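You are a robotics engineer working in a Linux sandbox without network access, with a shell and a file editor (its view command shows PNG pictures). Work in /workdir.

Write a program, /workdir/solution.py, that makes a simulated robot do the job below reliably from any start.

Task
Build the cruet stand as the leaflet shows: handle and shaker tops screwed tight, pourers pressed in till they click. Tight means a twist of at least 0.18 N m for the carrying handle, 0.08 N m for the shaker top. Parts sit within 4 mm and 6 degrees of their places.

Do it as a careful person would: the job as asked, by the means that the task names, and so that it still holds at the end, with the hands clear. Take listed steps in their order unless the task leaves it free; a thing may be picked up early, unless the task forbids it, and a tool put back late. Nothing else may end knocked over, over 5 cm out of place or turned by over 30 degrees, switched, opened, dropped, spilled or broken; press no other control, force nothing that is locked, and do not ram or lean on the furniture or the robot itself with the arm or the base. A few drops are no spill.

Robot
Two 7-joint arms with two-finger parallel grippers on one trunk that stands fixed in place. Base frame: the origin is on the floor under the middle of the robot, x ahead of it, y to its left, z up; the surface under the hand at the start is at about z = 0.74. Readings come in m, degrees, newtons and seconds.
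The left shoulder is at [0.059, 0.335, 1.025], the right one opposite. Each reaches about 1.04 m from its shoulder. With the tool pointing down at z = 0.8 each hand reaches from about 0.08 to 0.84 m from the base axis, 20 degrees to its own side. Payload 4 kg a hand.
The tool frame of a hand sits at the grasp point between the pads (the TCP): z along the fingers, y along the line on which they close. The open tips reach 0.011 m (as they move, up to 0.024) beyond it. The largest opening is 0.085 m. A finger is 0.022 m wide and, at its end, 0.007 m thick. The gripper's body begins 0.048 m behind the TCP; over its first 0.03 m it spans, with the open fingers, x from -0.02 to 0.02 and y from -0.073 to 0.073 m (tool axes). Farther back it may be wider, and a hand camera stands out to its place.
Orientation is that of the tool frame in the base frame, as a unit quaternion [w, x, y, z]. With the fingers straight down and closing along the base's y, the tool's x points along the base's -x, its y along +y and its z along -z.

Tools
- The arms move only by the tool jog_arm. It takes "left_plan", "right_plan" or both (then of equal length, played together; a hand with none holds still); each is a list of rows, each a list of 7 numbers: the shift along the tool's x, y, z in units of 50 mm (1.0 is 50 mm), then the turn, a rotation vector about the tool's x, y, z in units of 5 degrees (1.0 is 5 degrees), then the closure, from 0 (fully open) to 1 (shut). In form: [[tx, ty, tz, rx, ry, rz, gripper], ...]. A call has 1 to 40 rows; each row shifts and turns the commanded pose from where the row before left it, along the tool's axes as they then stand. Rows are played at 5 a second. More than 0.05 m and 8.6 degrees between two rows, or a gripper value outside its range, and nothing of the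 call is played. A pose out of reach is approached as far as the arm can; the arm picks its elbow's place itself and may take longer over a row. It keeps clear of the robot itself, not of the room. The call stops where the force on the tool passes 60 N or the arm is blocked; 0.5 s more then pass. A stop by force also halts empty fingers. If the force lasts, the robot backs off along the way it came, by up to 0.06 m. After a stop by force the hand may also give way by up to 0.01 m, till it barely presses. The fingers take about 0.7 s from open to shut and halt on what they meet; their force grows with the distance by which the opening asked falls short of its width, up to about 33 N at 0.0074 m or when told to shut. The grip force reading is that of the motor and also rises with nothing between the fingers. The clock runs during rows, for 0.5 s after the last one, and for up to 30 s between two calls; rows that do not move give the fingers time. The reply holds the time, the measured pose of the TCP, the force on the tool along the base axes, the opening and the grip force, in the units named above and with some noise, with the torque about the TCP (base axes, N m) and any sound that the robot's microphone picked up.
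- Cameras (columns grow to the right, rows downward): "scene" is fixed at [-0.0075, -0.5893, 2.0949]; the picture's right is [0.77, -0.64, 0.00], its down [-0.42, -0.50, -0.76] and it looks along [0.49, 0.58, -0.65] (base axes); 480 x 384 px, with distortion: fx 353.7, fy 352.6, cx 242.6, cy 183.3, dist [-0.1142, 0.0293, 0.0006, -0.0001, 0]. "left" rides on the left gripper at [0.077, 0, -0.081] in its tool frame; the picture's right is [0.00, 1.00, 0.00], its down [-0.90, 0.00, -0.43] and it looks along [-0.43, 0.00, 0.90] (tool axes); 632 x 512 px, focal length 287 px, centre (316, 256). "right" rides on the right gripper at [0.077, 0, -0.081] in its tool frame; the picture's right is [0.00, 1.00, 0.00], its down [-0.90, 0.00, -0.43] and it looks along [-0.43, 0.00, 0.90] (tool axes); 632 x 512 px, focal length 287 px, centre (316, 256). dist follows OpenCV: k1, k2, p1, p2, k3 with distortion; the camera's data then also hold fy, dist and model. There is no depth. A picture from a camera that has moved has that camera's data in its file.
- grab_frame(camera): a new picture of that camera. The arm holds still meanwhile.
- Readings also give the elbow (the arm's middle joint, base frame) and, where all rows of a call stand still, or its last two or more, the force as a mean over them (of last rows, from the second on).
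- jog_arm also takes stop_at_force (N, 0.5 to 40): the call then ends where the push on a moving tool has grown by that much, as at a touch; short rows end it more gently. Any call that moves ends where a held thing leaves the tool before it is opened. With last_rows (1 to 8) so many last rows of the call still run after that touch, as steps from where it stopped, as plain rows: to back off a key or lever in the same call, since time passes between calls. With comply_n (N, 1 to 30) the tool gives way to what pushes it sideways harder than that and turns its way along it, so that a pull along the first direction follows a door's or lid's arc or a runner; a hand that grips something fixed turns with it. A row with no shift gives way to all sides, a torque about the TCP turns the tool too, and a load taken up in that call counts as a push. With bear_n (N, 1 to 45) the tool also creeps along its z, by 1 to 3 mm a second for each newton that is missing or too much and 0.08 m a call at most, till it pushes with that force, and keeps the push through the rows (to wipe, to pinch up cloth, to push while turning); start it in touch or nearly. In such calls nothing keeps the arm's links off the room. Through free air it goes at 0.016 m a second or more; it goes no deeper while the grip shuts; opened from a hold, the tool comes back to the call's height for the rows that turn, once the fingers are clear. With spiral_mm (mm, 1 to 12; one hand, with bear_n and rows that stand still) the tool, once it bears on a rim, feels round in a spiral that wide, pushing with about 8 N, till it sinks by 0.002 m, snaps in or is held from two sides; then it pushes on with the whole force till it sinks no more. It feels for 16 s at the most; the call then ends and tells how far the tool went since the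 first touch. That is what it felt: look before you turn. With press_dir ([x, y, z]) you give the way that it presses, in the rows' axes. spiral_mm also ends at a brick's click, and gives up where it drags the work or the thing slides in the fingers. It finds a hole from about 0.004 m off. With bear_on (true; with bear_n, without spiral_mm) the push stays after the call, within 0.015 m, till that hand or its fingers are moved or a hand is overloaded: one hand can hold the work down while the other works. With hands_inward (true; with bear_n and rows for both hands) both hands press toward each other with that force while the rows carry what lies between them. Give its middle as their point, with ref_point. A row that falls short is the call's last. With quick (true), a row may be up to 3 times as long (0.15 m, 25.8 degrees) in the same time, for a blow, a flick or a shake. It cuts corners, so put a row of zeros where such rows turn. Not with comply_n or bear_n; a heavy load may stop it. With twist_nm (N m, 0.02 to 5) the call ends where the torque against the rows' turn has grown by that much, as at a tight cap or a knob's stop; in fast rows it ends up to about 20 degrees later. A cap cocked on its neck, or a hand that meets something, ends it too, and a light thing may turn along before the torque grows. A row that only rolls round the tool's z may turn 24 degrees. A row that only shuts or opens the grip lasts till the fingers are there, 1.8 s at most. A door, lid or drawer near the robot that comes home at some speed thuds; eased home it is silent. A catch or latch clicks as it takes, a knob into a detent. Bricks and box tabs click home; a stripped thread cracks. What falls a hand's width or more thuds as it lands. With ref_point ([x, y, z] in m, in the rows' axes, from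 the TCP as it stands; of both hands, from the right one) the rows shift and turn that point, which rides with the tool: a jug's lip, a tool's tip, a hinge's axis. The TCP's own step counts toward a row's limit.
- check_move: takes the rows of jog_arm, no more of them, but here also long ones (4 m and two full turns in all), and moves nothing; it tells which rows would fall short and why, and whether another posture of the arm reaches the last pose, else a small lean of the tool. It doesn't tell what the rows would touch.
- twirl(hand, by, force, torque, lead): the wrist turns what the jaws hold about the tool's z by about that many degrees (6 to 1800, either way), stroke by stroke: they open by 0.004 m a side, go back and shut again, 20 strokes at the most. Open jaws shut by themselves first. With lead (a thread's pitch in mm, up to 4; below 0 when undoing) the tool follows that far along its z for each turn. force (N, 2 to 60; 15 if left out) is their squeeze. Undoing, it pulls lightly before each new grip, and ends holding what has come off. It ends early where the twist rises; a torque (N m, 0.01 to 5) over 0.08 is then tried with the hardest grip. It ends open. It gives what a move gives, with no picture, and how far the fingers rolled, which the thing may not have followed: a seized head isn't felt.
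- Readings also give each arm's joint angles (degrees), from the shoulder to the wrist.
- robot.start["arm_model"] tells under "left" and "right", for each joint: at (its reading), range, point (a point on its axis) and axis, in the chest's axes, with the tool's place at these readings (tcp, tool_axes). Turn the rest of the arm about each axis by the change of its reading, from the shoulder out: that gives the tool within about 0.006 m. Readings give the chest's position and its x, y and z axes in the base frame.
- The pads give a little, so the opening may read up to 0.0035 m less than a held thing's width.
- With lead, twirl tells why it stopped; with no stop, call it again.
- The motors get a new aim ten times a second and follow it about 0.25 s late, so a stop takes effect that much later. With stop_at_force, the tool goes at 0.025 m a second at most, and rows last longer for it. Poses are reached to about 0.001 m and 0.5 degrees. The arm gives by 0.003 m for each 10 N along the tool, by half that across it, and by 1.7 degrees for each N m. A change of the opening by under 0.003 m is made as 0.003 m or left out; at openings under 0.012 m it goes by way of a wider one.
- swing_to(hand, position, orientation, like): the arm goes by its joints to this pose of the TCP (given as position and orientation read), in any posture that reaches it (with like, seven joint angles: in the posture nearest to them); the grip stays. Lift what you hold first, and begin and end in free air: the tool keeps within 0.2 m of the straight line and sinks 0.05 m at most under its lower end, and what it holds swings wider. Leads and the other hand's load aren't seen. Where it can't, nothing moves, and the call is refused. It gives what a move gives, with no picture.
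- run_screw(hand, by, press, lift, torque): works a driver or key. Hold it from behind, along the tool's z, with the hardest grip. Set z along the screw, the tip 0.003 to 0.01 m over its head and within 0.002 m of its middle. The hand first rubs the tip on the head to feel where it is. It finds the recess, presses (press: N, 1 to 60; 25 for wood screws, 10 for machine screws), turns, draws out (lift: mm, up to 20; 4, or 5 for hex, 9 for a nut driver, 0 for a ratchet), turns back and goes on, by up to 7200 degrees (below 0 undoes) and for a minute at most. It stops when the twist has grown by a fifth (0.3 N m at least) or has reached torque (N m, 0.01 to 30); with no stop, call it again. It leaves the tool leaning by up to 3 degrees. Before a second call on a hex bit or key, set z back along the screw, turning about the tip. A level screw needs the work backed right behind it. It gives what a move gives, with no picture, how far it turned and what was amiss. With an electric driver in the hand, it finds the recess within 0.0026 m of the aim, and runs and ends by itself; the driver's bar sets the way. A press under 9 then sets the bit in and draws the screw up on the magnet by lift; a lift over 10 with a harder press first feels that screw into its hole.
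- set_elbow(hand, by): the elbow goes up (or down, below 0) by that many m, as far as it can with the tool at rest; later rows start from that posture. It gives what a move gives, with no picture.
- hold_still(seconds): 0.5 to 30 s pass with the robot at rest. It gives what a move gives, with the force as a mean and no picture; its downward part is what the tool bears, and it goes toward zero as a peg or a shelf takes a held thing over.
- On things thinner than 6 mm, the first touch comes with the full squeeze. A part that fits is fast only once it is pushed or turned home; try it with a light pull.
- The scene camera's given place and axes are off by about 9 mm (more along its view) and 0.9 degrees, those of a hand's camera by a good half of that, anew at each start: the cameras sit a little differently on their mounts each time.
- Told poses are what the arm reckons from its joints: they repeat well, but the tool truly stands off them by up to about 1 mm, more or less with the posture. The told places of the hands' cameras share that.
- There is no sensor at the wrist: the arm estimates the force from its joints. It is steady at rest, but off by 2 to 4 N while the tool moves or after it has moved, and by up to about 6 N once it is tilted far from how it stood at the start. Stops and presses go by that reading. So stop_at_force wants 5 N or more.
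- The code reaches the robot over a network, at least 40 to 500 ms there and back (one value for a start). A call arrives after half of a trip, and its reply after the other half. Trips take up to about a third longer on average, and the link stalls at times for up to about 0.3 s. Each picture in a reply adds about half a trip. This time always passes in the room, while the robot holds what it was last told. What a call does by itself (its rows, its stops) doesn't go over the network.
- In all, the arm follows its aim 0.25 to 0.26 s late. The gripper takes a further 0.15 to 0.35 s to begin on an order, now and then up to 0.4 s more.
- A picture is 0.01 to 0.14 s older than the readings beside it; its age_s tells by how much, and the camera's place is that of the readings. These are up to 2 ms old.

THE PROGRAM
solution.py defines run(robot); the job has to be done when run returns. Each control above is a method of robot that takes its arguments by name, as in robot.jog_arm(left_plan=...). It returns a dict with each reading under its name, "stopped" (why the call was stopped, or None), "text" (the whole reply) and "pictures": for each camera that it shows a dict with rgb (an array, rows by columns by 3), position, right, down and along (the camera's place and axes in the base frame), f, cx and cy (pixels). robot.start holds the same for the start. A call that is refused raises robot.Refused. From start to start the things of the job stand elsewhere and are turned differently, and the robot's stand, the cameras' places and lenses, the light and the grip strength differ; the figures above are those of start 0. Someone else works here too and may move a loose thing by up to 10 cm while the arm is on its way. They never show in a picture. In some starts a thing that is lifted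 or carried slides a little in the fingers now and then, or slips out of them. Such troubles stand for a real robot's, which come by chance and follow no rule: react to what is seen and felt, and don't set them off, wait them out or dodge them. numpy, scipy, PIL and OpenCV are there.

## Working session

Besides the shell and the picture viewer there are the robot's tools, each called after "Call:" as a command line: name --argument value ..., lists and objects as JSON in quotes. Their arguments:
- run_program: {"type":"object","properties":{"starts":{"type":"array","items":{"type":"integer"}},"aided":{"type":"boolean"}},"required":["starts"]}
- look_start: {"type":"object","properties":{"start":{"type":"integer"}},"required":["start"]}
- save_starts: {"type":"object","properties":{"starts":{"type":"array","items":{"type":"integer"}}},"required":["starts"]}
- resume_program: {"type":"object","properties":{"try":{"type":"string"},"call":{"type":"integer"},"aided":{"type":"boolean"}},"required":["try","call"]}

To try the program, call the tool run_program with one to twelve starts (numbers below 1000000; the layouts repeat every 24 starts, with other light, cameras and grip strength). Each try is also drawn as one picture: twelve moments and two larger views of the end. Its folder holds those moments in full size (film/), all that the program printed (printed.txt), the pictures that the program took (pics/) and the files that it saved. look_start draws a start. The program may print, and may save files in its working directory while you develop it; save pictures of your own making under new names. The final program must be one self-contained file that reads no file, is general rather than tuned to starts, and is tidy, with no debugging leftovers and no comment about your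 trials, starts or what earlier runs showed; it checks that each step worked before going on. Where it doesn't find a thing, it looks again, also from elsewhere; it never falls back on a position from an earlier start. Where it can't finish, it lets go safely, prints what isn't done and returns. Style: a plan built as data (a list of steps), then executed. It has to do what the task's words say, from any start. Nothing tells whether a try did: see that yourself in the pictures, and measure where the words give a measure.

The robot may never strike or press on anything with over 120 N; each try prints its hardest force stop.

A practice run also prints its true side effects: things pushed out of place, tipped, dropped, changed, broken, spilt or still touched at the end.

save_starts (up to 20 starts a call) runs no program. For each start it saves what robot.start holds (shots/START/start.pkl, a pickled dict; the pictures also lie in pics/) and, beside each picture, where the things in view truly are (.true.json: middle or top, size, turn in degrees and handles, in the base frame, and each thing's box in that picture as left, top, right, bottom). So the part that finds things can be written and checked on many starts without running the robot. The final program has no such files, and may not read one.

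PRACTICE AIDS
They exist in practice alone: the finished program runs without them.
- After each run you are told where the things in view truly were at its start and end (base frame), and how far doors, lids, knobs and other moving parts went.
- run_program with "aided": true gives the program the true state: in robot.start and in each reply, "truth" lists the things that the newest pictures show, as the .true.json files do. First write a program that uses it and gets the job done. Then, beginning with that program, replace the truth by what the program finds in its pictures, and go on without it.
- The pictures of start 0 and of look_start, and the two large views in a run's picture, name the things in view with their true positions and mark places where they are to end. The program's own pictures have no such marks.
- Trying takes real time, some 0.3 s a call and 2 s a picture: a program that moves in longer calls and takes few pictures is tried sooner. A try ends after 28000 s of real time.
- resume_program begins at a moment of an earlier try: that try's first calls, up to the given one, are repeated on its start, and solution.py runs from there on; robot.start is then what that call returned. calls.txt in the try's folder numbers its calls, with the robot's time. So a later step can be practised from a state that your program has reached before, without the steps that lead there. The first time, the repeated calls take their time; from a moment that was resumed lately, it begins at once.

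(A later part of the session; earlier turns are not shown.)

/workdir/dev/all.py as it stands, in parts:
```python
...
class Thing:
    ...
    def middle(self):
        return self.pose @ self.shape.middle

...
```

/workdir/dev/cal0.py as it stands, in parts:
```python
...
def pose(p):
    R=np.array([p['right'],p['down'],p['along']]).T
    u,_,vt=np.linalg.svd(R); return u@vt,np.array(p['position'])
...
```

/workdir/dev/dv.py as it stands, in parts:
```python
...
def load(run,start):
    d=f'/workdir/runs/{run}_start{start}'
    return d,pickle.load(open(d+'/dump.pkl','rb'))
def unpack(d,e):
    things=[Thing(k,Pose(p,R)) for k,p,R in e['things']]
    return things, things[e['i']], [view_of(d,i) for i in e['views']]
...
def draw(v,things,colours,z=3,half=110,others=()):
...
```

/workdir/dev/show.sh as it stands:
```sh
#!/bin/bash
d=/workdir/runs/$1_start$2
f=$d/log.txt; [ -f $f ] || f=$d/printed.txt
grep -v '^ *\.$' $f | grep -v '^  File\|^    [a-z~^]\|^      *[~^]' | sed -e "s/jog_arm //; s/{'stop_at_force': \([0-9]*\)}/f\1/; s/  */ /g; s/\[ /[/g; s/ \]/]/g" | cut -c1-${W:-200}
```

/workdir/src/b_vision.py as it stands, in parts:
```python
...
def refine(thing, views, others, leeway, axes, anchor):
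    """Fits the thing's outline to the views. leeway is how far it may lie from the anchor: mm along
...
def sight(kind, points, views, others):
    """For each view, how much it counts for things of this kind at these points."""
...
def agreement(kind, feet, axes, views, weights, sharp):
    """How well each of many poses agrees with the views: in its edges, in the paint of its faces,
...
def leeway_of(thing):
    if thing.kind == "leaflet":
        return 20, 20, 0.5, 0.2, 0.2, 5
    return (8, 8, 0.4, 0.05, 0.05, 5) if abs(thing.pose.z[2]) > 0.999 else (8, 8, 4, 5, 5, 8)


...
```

Call:
run_program --starts '[39,40,41,42,43,44,45,71]' --aided true

```text
start 39: the program ran to its end; ended at 1561 s after 953 calls; force stops 0; side effects: none; picture: runs/031_start39/film.png
truly, at the start (base frame, m): cruet stand middle [0.598, 0.038, 0.774], turned -23.0 degrees; holed rail middle [0.545, 0.28, 0.774], turned -90.0 degrees; green oil cruet middle [0.797, -0.274, 0.762], turned 96.0 degrees; brown vinegar cruet middle [0.678, -0.155, 0.806], turned -90.0 degrees; white salt shaker middle [0.568, -0.294, 0.783], turned 134.0 degrees; black pepper shaker middle [0.618, -0.112, 0.783], turned 5.0 degrees; blue toothpick pot middle [0.638, -0.229, 0.783], turned 1.0 degrees; carrying handle middle [0.651, 0.256, 0.772], turned 69.0 degrees; pourer middle [0.655, 0.34, 0.772], turned -90.0 degrees; pourer middle [0.521, 0.168, 0.75], turned 88.0 degrees; shaker top middle [0.582, -0.226, 0.758], turned -62.0 degrees; shaker top middle [0.513, -0.223, 0.758], turned 169.0 degrees; white cruet board middle [0.6, -0.2, 0.745], turned -90.0 degrees; red drying board middle [0.6, 0.28, 0.756], turned -90.0 degrees; cruet stand leaflet middle [0.866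, 0.152, 0.873], turned -93.0 degrees; blue saucer middle [0.52, -0.55, 0.758], turned -90.0 degrees
truly, at the end (base frame, m): cruet stand middle [0.419, 0.001, 0.774], turned -180.0 degrees; holed rail middle [0.419, 0.0, 0.788], turned 180.0 degrees; green oil cruet middle [0.466, -0.026, 0.812], turned -143.0 degrees; brown vinegar cruet middle [0.371, -0.025, 0.812], turned -31.0 degrees; white salt shaker middle [0.472, 0.035, 0.789], turned -150.0 degrees; black pepper shaker middle [0.367, 0.035, 0.789], turned -120.0 degrees; blue toothpick pot middle [0.418, 0.037, 0.789], turned 169.0 degrees; carrying handle middle [0.42, -0.025, 0.855], turned 30.0 degrees; pourer middle [0.466, -0.026, 0.882], turned -77.0 degrees; pourer middle [0.371, -0.025, 0.882], turned -64.0 degrees; shaker top middle [0.367, 0.035, 0.823], turned -6.0 degrees; shaker top middle [0.472, 0.035, 0.823], turned -69.0 degrees; blue saucer middle [0.52, -0.55, 0.758], turned -90.0 degrees; white cruet board middle [0.6, -0.2, 0.745], turned -90.0 degrees; glass holder middle [0.64, -0.547, 0.775], turned -90.0 degrees; red drying board middle [0.6, 0.28, 0.756], turned -90.0 degrees
The cruet stand is built.

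start 40: the program ran to its end; ended at 1550 s after 910 calls; force stops 0; side effects: none; picture: runs/031_start40/film.png
truly, at the start (base frame, m): cruet stand middle [0.549, -0.033, 0.774], turned -1.0 degrees; holed rail middle [0.545, 0.23, 0.774], turned -90.0 degrees; green oil cruet middle [0.674, -0.322, 0.806], turned 25.0 degrees; brown vinegar cruet middle [0.693, -0.22, 0.806], turned -68.0 degrees; white salt shaker middle [0.6, -0.315, 0.783], turned -90.0 degrees; black pepper shaker middle [0.627, -0.203, 0.783], turned -117.0 degrees; blue toothpick pot middle [0.508, -0.151, 0.783], turned -179.0 degrees; carrying handle middle [0.678, 0.179, 0.772], turned 150.0 degrees; pourer middle [0.655, 0.29, 0.772], turned -90.0 degrees; pourer middle [0.679, 0.116, 0.75], turned -100.0 degrees; shaker top middle [0.563, -0.21, 0.758], turned -42.0 degrees; shaker top middle [0.541, -0.308, 0.758], turned 92.0 degrees; white cruet board middle [0.6, -0.25, 0.745], turned -90.0 degrees; red drying board middle [0.6, 0.23, 0.756], turned -90.0 degrees; blue saucer middle [0.52, -0.6, 0.758], turned -90.0 degrees; glass holder middle [0.64, -0.597, 0.775], turned -90.0 degrees
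truly, at the end (base frame, m): cruet stand middle [0.42, 0.0, 0.774], turned 178.0 degrees; holed rail middle [0.42, 0.0, 0.788], turned 178.0 degrees; green oil cruet middle [0.466, -0.027, 0.812], turned 88.0 degrees; brown vinegar cruet middle [0.371, -0.024, 0.812], turned -127.0 degrees; white salt shaker middle [0.473, 0.032, 0.789], turned -16.0 degrees; blue toothpick pot middle [0.421, 0.035, 0.789], turned -135.0 degrees; carrying handle middle [0.42, -0.026, 0.855], turned -129.0 degrees; pourer middle [0.466, -0.027, 0.882], turned -60.0 degrees; pourer middle [0.371, -0.024, 0.882], turned -161.0 degrees; shaker top middle [0.368, 0.036, 0.823], turned 83.0 degrees; shaker top middle [0.473, 0.032, 0.823], turned -148.0 degrees; white cruet board middle [0.6, -0.25, 0.745], turned -90.0 degrees; red drying board middle [0.6, 0.23, 0.756], turned -90.0 degrees
The cruet stand is built.

start 41: the program ran to its end; ended at 1558 s after 949 calls; force stops 0; side effects: none; picture: runs/031_start41/film.png
truly, at the start (base frame, m): cruet stand middle [0.642, -0.062, 0.774], turned -142.0 degrees; holed rail middle [0.545, 0.18, 0.774], turned -90.0 degrees; green oil cruet middle [0.703, -0.334, 0.806], turned 161.0 degrees; brown vinegar cruet middle [0.684, -0.217, 0.806], turned -117.0 degrees; white salt shaker middle [0.636, -0.446, 0.756], turned -179.0 degrees; black pepper shaker middle [0.562, -0.347, 0.783], turned 32.0 degrees; blue toothpick pot middle [0.519, -0.277, 0.783], turned 43.0 degrees; carrying handle middle [0.683, 0.133, 0.772], turned -59.0 degrees; pourer middle [0.655, 0.24, 0.772], turned -90.0 degrees; pourer middle [0.673, 0.068, 0.75], turned 63.0 degrees; shaker top middle [0.514, -0.21, 0.758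], turned 156.0 degrees; shaker top middle [0.622, -0.33, 0.758], turned 171.0 degrees; red drying board middle [0.6, 0.18, 0.756], turned -90.0 degrees; white cruet board middle [0.6, -0.3, 0.745], turned -90.0 degrees; blue saucer middle [0.52, -0.65, 0.758], turned -90.0 degrees; glass holder middle [0.64, -0.647, 0.775], turned -90.0 degrees
truly, at the end (base frame, m): cruet stand middle [0.382, 0.0, 0.774], turned 176.0 degrees; holed rail middle [0.382, 0.0, 0.788], turned 176.0 degrees; green oil cruet middle [0.426, -0.03, 0.812], turned -169.0 degrees; brown vinegar cruet middle [0.333, -0.022, 0.812], turned -143.0 degrees; white salt shaker middle [0.437, 0.03, 0.789], turned -8.0 degrees; black pepper shaker middle [0.333, 0.038, 0.789], turned 134.0 degrees; blue toothpick pot middle [0.384, 0.037, 0.789], turned 131.0 degrees; carrying handle middle [0.381, -0.026, 0.855], turned -103.0 degrees; pourer middle [0.426, -0.03, 0.882], turned -150.0 degrees; pourer middle [0.333, -0.022, 0.882], turned 93.0 degrees; shaker top middle [0.437, 0.03, 0.823], turned -88.0 degrees; shaker top middle [0.333, 0.038, 0.823], turned -49.0 degrees; white cruet board middle [0.6, -0.3, 0.745], turned -90.0 degrees; blue saucer middle [0.52, -0.65, 0.758], turned -90.0 degrees
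The cruet stand is built.

start 42: the program ran to its end; ended at 1510 s after 917 calls; force stops 0; side effects: none; picture: runs/031_start42/film.png
truly, at the start (base frame, m): cruet stand middle [0.665, 0.053, 0.774], turned -51.0 degrees; holed rail middle [0.595, 0.28, 0.774], turned -90.0 degrees; green oil cruet middle [0.823, -0.369, 0.762], turned -176.0 degrees; brown vinegar cruet middle [0.766, -0.143, 0.806], turned 47.0 degrees; white salt shaker middle [0.667, -0.281, 0.783], turned -61.0 degrees; black pepper shaker middle [0.65, -0.135, 0.783], turned -90.0 degrees; blue toothpick pot middle [0.571, -0.18, 0.783], turned 128.0 degrees; carrying handle middle [0.717, 0.185, 0.764], turned -88.0 degrees; pourer middle [0.705, 0.34, 0.772], turned -90.0 degrees; pourer middle [0.705, 0.28, 0.772], turned -90.0 degrees; shaker top middle [0.557, -0.12, 0.758], turned -41.0 degrees; shaker top middle [0.575, -0.24, 0.758], turned -90.0 degrees; red drying board middle [0.65, 0.28, 0.756], turned -90.0 degrees; white cruet board middle [0.65, -0.2, 0.745], turned -90.0 degrees; blue saucer middle [0.57, -0.55, 0.758], turned -90.0 degrees; cruet stand leaflet middle [0.914, 0.147, 0.873], turned -93.0 degrees
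truly, at the end (base frame, m): cruet stand middle [0.419, -0.001, 0.774], turned 179.0 degrees; holed rail middle [0.419, -0.001, 0.788], turned 179.0 degrees; green oil cruet middle [0.465, -0.028, 0.812], turned 37.0 degrees; brown vinegar cruet middle [0.371, -0.025, 0.812], turned 46.0 degrees; white salt shaker middle [0.473, 0.032, 0.789], turned -5.0 degrees; black pepper shaker middle [0.367, 0.035, 0.789], turned 147.0 degrees; blue toothpick pot middle [0.419, 0.036, 0.789], turned -98.0 degrees; carrying handle middle [0.419, -0.027, 0.855], turned 120.0 degrees; pourer middle [0.465, -0.028, 0.882], turned -29.0 degrees; pourer middle [0.371, -0.025, 0.882], turned -30.0 degrees; shaker top middle [0.473, 0.032, 0.823], turned 36.0 degrees; shaker top middle [0.367, 0.035, 0.823], turned 10.0 degrees; blue saucer middle [0.57, -0.55, 0.758], turned -90.0 degrees; white cruet board middle [0.65, -0.2, 0.745], turned -90.0 degrees
truly, parts that move: cake box lid turns from 90 (shut) to 0 (open) degrees: 0 at the start, 0 to 0 on the way, 0 at the end; cake box left lid wing turns from 90 (shut) to 0 (open) degrees: 0 at the start, 0 to 0 on the way, 0 at the end; cake box right lid wing turns from 90 (shut) to 0 (open) degrees: 0 at the start, 0 to 0 on the way, 0 at the end; cake box lid flap turns from 90 (shut) to 0 (open) degrees: 0 at the start, 0 to 0 on the way, 0 at the end
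The cruet stand is built.

start 43: the program ran to its end; ended at 1605 s after 683 calls; force stops 0; side effects: none; picture: runs/031_start43/film.png
truly, at the start (base frame, m): cruet stand middle [0.64, 0.037, 0.774], turned -78.0 degrees; holed rail middle [0.607, 0.284, 0.774], turned -89.0 degrees; green oil cruet middle [0.652, -0.272, 0.806], turned -143.0 degrees; brown vinegar cruet middle [0.759, -0.118, 0.806], turned 173.0 degrees; white salt shaker middle [0.724, -0.352, 0.756], turned 179.0 degrees; black pepper shaker middle [0.657, -0.192, 0.783], turned 124.0 degrees; blue toothpick pot middle [0.576, -0.102, 0.783], turned 105.0 degrees; carrying handle middle [0.741, 0.232, 0.772], turned -129.0 degrees; pourer middle [0.716, 0.345, 0.772], turned -89.0 degrees; pourer middle [0.717, 0.285, 0.772], turned -89.0 degrees; shaker top middle [0.653, -0.128, 0.758], turned 96.0 degrees; shaker top middle [0.583, -0.249, 0.758], turned 178.0 degrees; white cruet board middle [0.65, -0.2, 0.745], turned -90.0 degrees; red drying board middle [0.662, 0.284, 0.756], turned -89.0 degrees; blue saucer middle [0.57, -0.55, 0.758], turned -90.0 degrees
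truly, at the end (base frame, m): cruet stand middle [0.419, 0.0, 0.774], turned 180.0 degrees; holed rail middle [0.419, 0.0, 0.788], turned -180.0 degrees; green oil cruet middle [0.466, -0.027, 0.812], turned -98.0 degrees; brown vinegar cruet middle [0.372, -0.026, 0.812], turned 173.0 degrees; white salt shaker middle [0.421, 0.241, 0.773], turned 57.0 degrees; black pepper shaker middle [0.657, -0.192, 0.783], turned 124.0 degrees; blue toothpick pot middle [0.576, -0.102, 0.783], turned 105.0 degrees; carrying handle middle [0.419, -0.026, 0.855], turned 60.0 degrees; pourer middle [0.467, -0.027, 0.882], turned -136.0 degrees; pourer middle [0.372, -0.026, 0.882], turned -134.0 degrees; shaker top middle [0.653, -0.128, 0.758], turned 96.0 degrees; shaker top middle [0.583, -0.249, 0.758], turned 178.0 degrees; blue saucer middle [0.57, -0.55, 0.758], turned -90.0 degrees; white cruet board middle [0.65, -0.2, 0.745], turned -90.0 degrees
truly, parts that move: cake box lid turns from 90 (shut) to 0 (open) degrees: 0 at the start, 0 to 0 on the way, 0 at the end; cake box right lid wing turns from 90 (shut) to 0 (open) degrees: 0 at the start, 0 to 0 on the way, 0 at the end; cake box left lid wing turns from 90 (shut) to 0 (open) degrees: 0 at the start, 0 to 0 on the way, 0 at the end; cake box lid flap turns from 90 (shut) to 0 (open) degrees: 0 at the start, 0 to 0 on the way, 0 at the end
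salt shaker: the stand is not where it was
salt shaker: the stand is not where it was
salt shaker: the stand is not where it was
salt shaker: the stand is not where it was
salt shaker: the stand is not where it was
Not done: set in (salt shaker), set in (pepper shaker), set in (salt top), screw top (salt top), set in (pepper top), screw top (pepper top), set in (toothpick pot)

start 44: the program ran to its end; ended at 1551 s after 921 calls; force stops 0; side effects: none; picture: runs/031_start44/film.png
truly, at the start (base frame, m): cruet stand middle [0.608, 0.068, 0.774], turned 95.0 degrees; holed rail middle [0.588, 0.323, 0.774], turned -90.0 degrees; green oil cruet middle [0.728, -0.195, 0.806], turned -90.0 degrees; brown vinegar cruet middle [0.751, -0.08, 0.806], turned -167.0 degrees; white salt shaker middle [0.766, -0.302, 0.756], turned -3.0 degrees; black pepper shaker middle [0.681, -0.115, 0.783], turned 123.0 degrees; blue toothpick pot middle [0.618, -0.161, 0.783], turned -121.0 degrees; carrying handle middle [0.728, 0.256, 0.766], turned -41.0 degrees; pourer middle [0.697, 0.384, 0.772], turned -90.0 degrees; pourer middle [0.762, 0.147, 0.75], turned -56.0 degrees; shaker top middle [0.556, -0.058, 0.758], turned -135.0 degrees; shaker top middle [0.561, -0.208, 0.758], turned -124.0 degrees; white cruet board middle [0.65, -0.15, 0.745], turned -90.0 degrees; red drying board middle [0.643, 0.324, 0.756], turned -90.0 degrees; blue saucer middle [0.57, -0.5, 0.758], turned -90.0 degrees; glass holder middle [0.69, -0.497, 0.775], turned -90.0 degrees
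truly, at the end (base frame, m): cruet stand middle [0.42, 0.0, 0.774], turned 179.0 degrees; holed rail middle [0.419, 0.0, 0.788], turned 179.0 degrees; green oil cruet middle [0.467, -0.026, 0.812], turned -31.0 degrees; brown vinegar cruet middle [0.371, -0.026, 0.812], turned -168.0 degrees; white salt shaker middle [0.473, 0.034, 0.789], turned 24.0 degrees; black pepper shaker middle [0.368, 0.035, 0.789], turned -152.0 degrees; blue toothpick pot middle [0.419, 0.036, 0.789], turned -137.0 degrees; carrying handle middle [0.42, -0.026, 0.855], turned 41.0 degrees; pourer middle [0.467, -0.026, 0.882], turned -111.0 degrees; pourer middle [0.371, -0.026, 0.882], turned -87.0 degrees; shaker top middle [0.473, 0.034, 0.823], turned 36.0 degrees; shaker top middle [0.368, 0.035, 0.823], turned -7.0 degrees; blue saucer middle [0.57, -0.5, 0.758], turned -90.0 degrees; glass holder middle [0.69, -0.497, 0.775], turned -90.0 degrees; red drying board middle [0.643, 0.324, 0.756], turned -90.0 degrees; white serving board middle [0.665, -0.5, 0.745], turned -90.0 degrees
The cruet stand is built.

start 45: the program ran to its end; ended at 1659 s after 869 calls; force stops 0; side effects: none; picture: runs/031_start45/film.png
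truly, at the start (base frame, m): cruet stand middle [0.567, -0.022, 0.774], turned 33.0 degrees; holed rail middle [0.595, 0.23, 0.774], turned -90.0 degrees; green oil cruet middle [0.739, -0.341, 0.806], turned -86.0 degrees; brown vinegar cruet middle [0.736, -0.188, 0.806], turned -55.0 degrees; white salt shaker middle [0.636, -0.345, 0.783], turned -120.0 degrees; black pepper shaker middle [0.719, -0.277, 0.783], turned 129.0 degrees; blue toothpick pot middle [0.65, -0.25, 0.783], turned -90.0 degrees; carrying handle middle [0.691, 0.194, 0.772], turned -98.0 degrees; pourer middle [0.705, 0.29, 0.772], turned -90.0 degrees; pourer middle [0.586, 0.117, 0.75], turned -106.0 degrees; shaker top middle [0.567, -0.159, 0.758], turned -125.0 degrees; shaker top middle [0.575, -0.29, 0.758], turned -90.0 degrees; red drying board middle [0.65, 0.23, 0.756], turned -90.0 degrees; white cruet board middle [0.65, -0.25, 0.745], turned -90.0 degrees
truly, at the end (base frame, m): cruet stand middle [0.422, -0.001, 0.774], turned 175.0 degrees; holed rail middle [0.421, 0.0, 0.788], turned 175.0 degrees; green oil cruet middle [0.468, -0.032, 0.812], turned -66.0 degrees; brown vinegar cruet middle [0.37, -0.023, 0.812], turned -50.0 degrees; white salt shaker middle [0.476, 0.029, 0.789], turned -69.0 degrees; black pepper shaker middle [0.372, 0.037, 0.789], turned 15.0 degrees; blue toothpick pot middle [0.424, 0.036, 0.789], turned -104.0 degrees; carrying handle middle [0.419, -0.027, 0.855], turned -94.0 degrees; pourer middle [0.468, -0.032, 0.882], turned -102.0 degrees; pourer middle [0.37, -0.023, 0.882], turned 117.0 degrees; shaker top middle [0.476, 0.029, 0.823], turned 62.0 degrees; shaker top middle [0.372, 0.037, 0.823], turned 71.0 degrees; white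 cruet board middle [0.65, -0.25, 0.745], turned -90.0 degrees
The cruet stand is built.

start 71: the program ran to its end; ended at 1719 s after 940 calls; force stops 0; side effects: none; picture: runs/031_start71/film.png
truly, at the start (base frame, m): cruet stand middle [0.675, 0.067, 0.774], turned 180.0 degrees; holed rail middle [0.595, 0.28, 0.774], turned -90.0 degrees; green oil cruet middle [0.844, -0.266, 0.762], turned 93.0 degrees; brown vinegar cruet middle [0.763, -0.169, 0.806], turned -40.0 degrees; white salt shaker middle [0.552, -0.178, 0.783], turned 68.0 degrees; black pepper shaker middle [0.687, -0.143, 0.783], turned -136.0 degrees; blue toothpick pot middle [0.65, -0.2, 0.783], turned -90.0 degrees; carrying handle middle [0.705, 0.22, 0.821], turned -90.0 degrees; pourer middle [0.73, 0.165, 0.75], turned 66.0 degrees; pourer middle [0.705, 0.28, 0.772], turned -90.0 degrees; shaker top middle [0.604, -0.188, 0.758], turned -18.0 degrees; shaker top middle [0.575, -0.24, 0.758], turned -90.0 degrees; red drying board middle [0.65, 0.28, 0.756], turned -90.0 degrees; white cruet board middle [0.65, -0.2, 0.745], turned -90.0 degrees
truly, at the end (base frame, m): cruet stand middle [0.421, -0.001, 0.774], turned 179.0 degrees; holed rail middle [0.42, -0.002, 0.788], turned 178.0 degrees; green oil cruet middle [0.468, -0.03, 0.812], turned -143.0 degrees; brown vinegar cruet middle [0.37, -0.027, 0.812], turned -40.0 degrees; white salt shaker middle [0.474, 0.031, 0.789], turned 160.0 degrees; black pepper shaker middle [0.369, 0.034, 0.789], turned 81.0 degrees; blue toothpick pot middle [0.421, 0.034, 0.789], turned -104.0 degrees; carrying handle middle [0.42, -0.027, 0.855], turned -97.0 degrees; pourer middle [0.37, -0.027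, 0.882], turned 116.0 degrees; pourer middle [0.468, -0.03, 0.882], turned -65.0 degrees; shaker top middle [0.369, 0.034, 0.823], turned 41.0 degrees; shaker top middle [0.474, 0.031, 0.823], turned -24.0 degrees; blue saucer middle [0.57, -0.55, 0.758], turned -90.0 degrees; white cruet board middle [0.65, -0.2, 0.745], turned -90.0 degrees
The cruet stand is built.
```

```bash
cd /workdir && W=200 dev/show.sh 031 43 | grep -v "f6\|bear_n\|f5" | awk '/STEP set_in salt shaker/{f=1} f' | head -34 | cut -c1-165; cd dev; cat > s14.py <<'EOF'
from dv import *
d,D=load('031',43)
e=[e for e in D if e['tag']=='confirm' and e['things'][e['i']][0]=='rail' and len(e['views'])==2][-1]
things,th,views=unpack(d,e); oth=[t for t in things if t is not th]
cv2.imwrite('/workdir/v/a.png',np.hstack([draw(v,[th],[(0,0,255)],z=2,half=190,others=oth) for v in views]))
f,c=refine(th,views,oth,leeway_of(th),np.eye(3),th)
print(c,agreement('rail',f.pose.p[None],f.pose.R[None],views,sight('rail',f.middle[None],views,oth),1)*100)
EOF
python3 s14.py
```

```text
 942 #387 STEP set_in salt shaker cpu 61
 960 #397 confirm salt shaker [395, 397] True [1.62, 1.62, 1.6, 1.6, 1.51, 1.62, 1.21] moved [-0.6 1.4 1.6] err [0.2 1.6 0.5] tilt 90/90
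 960 #397 way salt shaker right w33/43 a90 lean 2 cost 7.6 -> L [420. -273. 756.5]
 988 #410 in hand salt shaker 410 [0.86, 1.53] moved [-0. 2. 0.9] 3 err [-0.2 0.2 -0.4] tilt 92/90
 988 #410 aim [420. -239.5 769.6]
1016 #424 confirm salt shaker [422, 424] True [1.35, 1.35, 1.27, 1.27, 0.98, 1.35, 1.19] moved [0.6 -1.2 -0.8] err [-0.2 -0.2 0.4] tilt 90/90
1016 #424 way salt shaker right w33/43 a60 lean 30 cost 5.4 -> U [420. 240. 740.]
1043 #437 in hand salt shaker 437 [0.91, 1.01] moved [-0. 0.1 0.1] 0 err [0.4 -0. -0.1] tilt 0/0
1043 #437 aim [425.5 230.5 782.2]
1083 #454 confirm salt shaker [452, 454] True [1.48, 1.48, 1.45] moved [-0.3 -0.9 -0.1] err [-0.8 -1.5 -0.1] tilt 0/0
1083 #454 way salt shaker left w33/43 a0 lean 0 cost 1.3 -> salt shaker [470.7 33.4 755.7]
1103 #466 confirm rail [464, 466] False [0.63, 0.63] moved [0. 0. 0.] err [-0. 0.1 -0.3] tilt 0/0 dyaw 0.4
1103 #466 TROUBLE the stand is not where it was
1108 #469 in hand salt shaker 469 [1.01, 1.03] moved [-0.1 -0.1 0.1] 0 err [-0.5 -0.2 -0.1] tilt 0/1
1108 #469 aim [420.1 240.1 804.4]
1120 #476 STEP set_in salt shaker cpu 65
1120 #476 SEARCH rail [419. 0.1 791.7]
1152 #492 found [418.4 -0.8 792.1] [-0. 0. 1.]
1173 #499 confirm salt shaker [497, 499] True [1.56, 1.56, 1.52] moved [0.2 -0.8 -0.] err [-0.6 -0.3 -0.] tilt 0/0
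1173 #499 way salt shaker left w33/43 a0 lean 0 cost 1.2 -> salt shaker [470.2 32.4 756.1]
1192 #511 confirm rail [509, 511] False [0.63, 0.64] moved [0. 0. 0.] err [-0.6 -0.8 0.1] tilt 0/0 dyaw 0.3
1192 #511 TROUBLE the stand is not where it was
1197 #514 in hand salt shaker 514 [1.17, 1.21] moved [-0. 0. -0.2] 0 err [-1.4 -1.4 -0.3] tilt 0/0
1197 #514 aim [419.9 239.8 804.7]
1209 #521 STEP set_in salt shaker cpu 69
1209 #521 SEARCH rail [418.4 -0.8 792.1]
1264 #541 found [418.8 -0.3 791.9] [-0. 0. 1.]
1296 #551 confirm salt shaker [549, 551] True [1.47, 1.47, 1.45] moved [0.7 -0.1 -0.] err [0.3 -0.9 -0.] tilt 0/0
1296 #551 way salt shaker left w33/43 a0 lean 0 cost 1.4 -> salt shaker [470.7 33. 755.9]
1317 #563 confirm rail [561, 563] False [0.66, 0.65] moved [0. 0. 0.] err [-0.2 -0.3 -0.1] tilt 0/0 dyaw 0.3
1317 #563 TROUBLE the stand is not where it was
1322 #566 in hand salt shaker 566 [1.1, 1.12] moved [-0.2 -0.1 0.1] 0 err [-0.7 -1.4 -0.3] tilt 0/0
1322 #566 aim [420.3 240.1 804.3]
1334 #573 STEP set_in salt shaker cpu 73
0.4516662976944347 [[21.9 21.6  6.1]]
```

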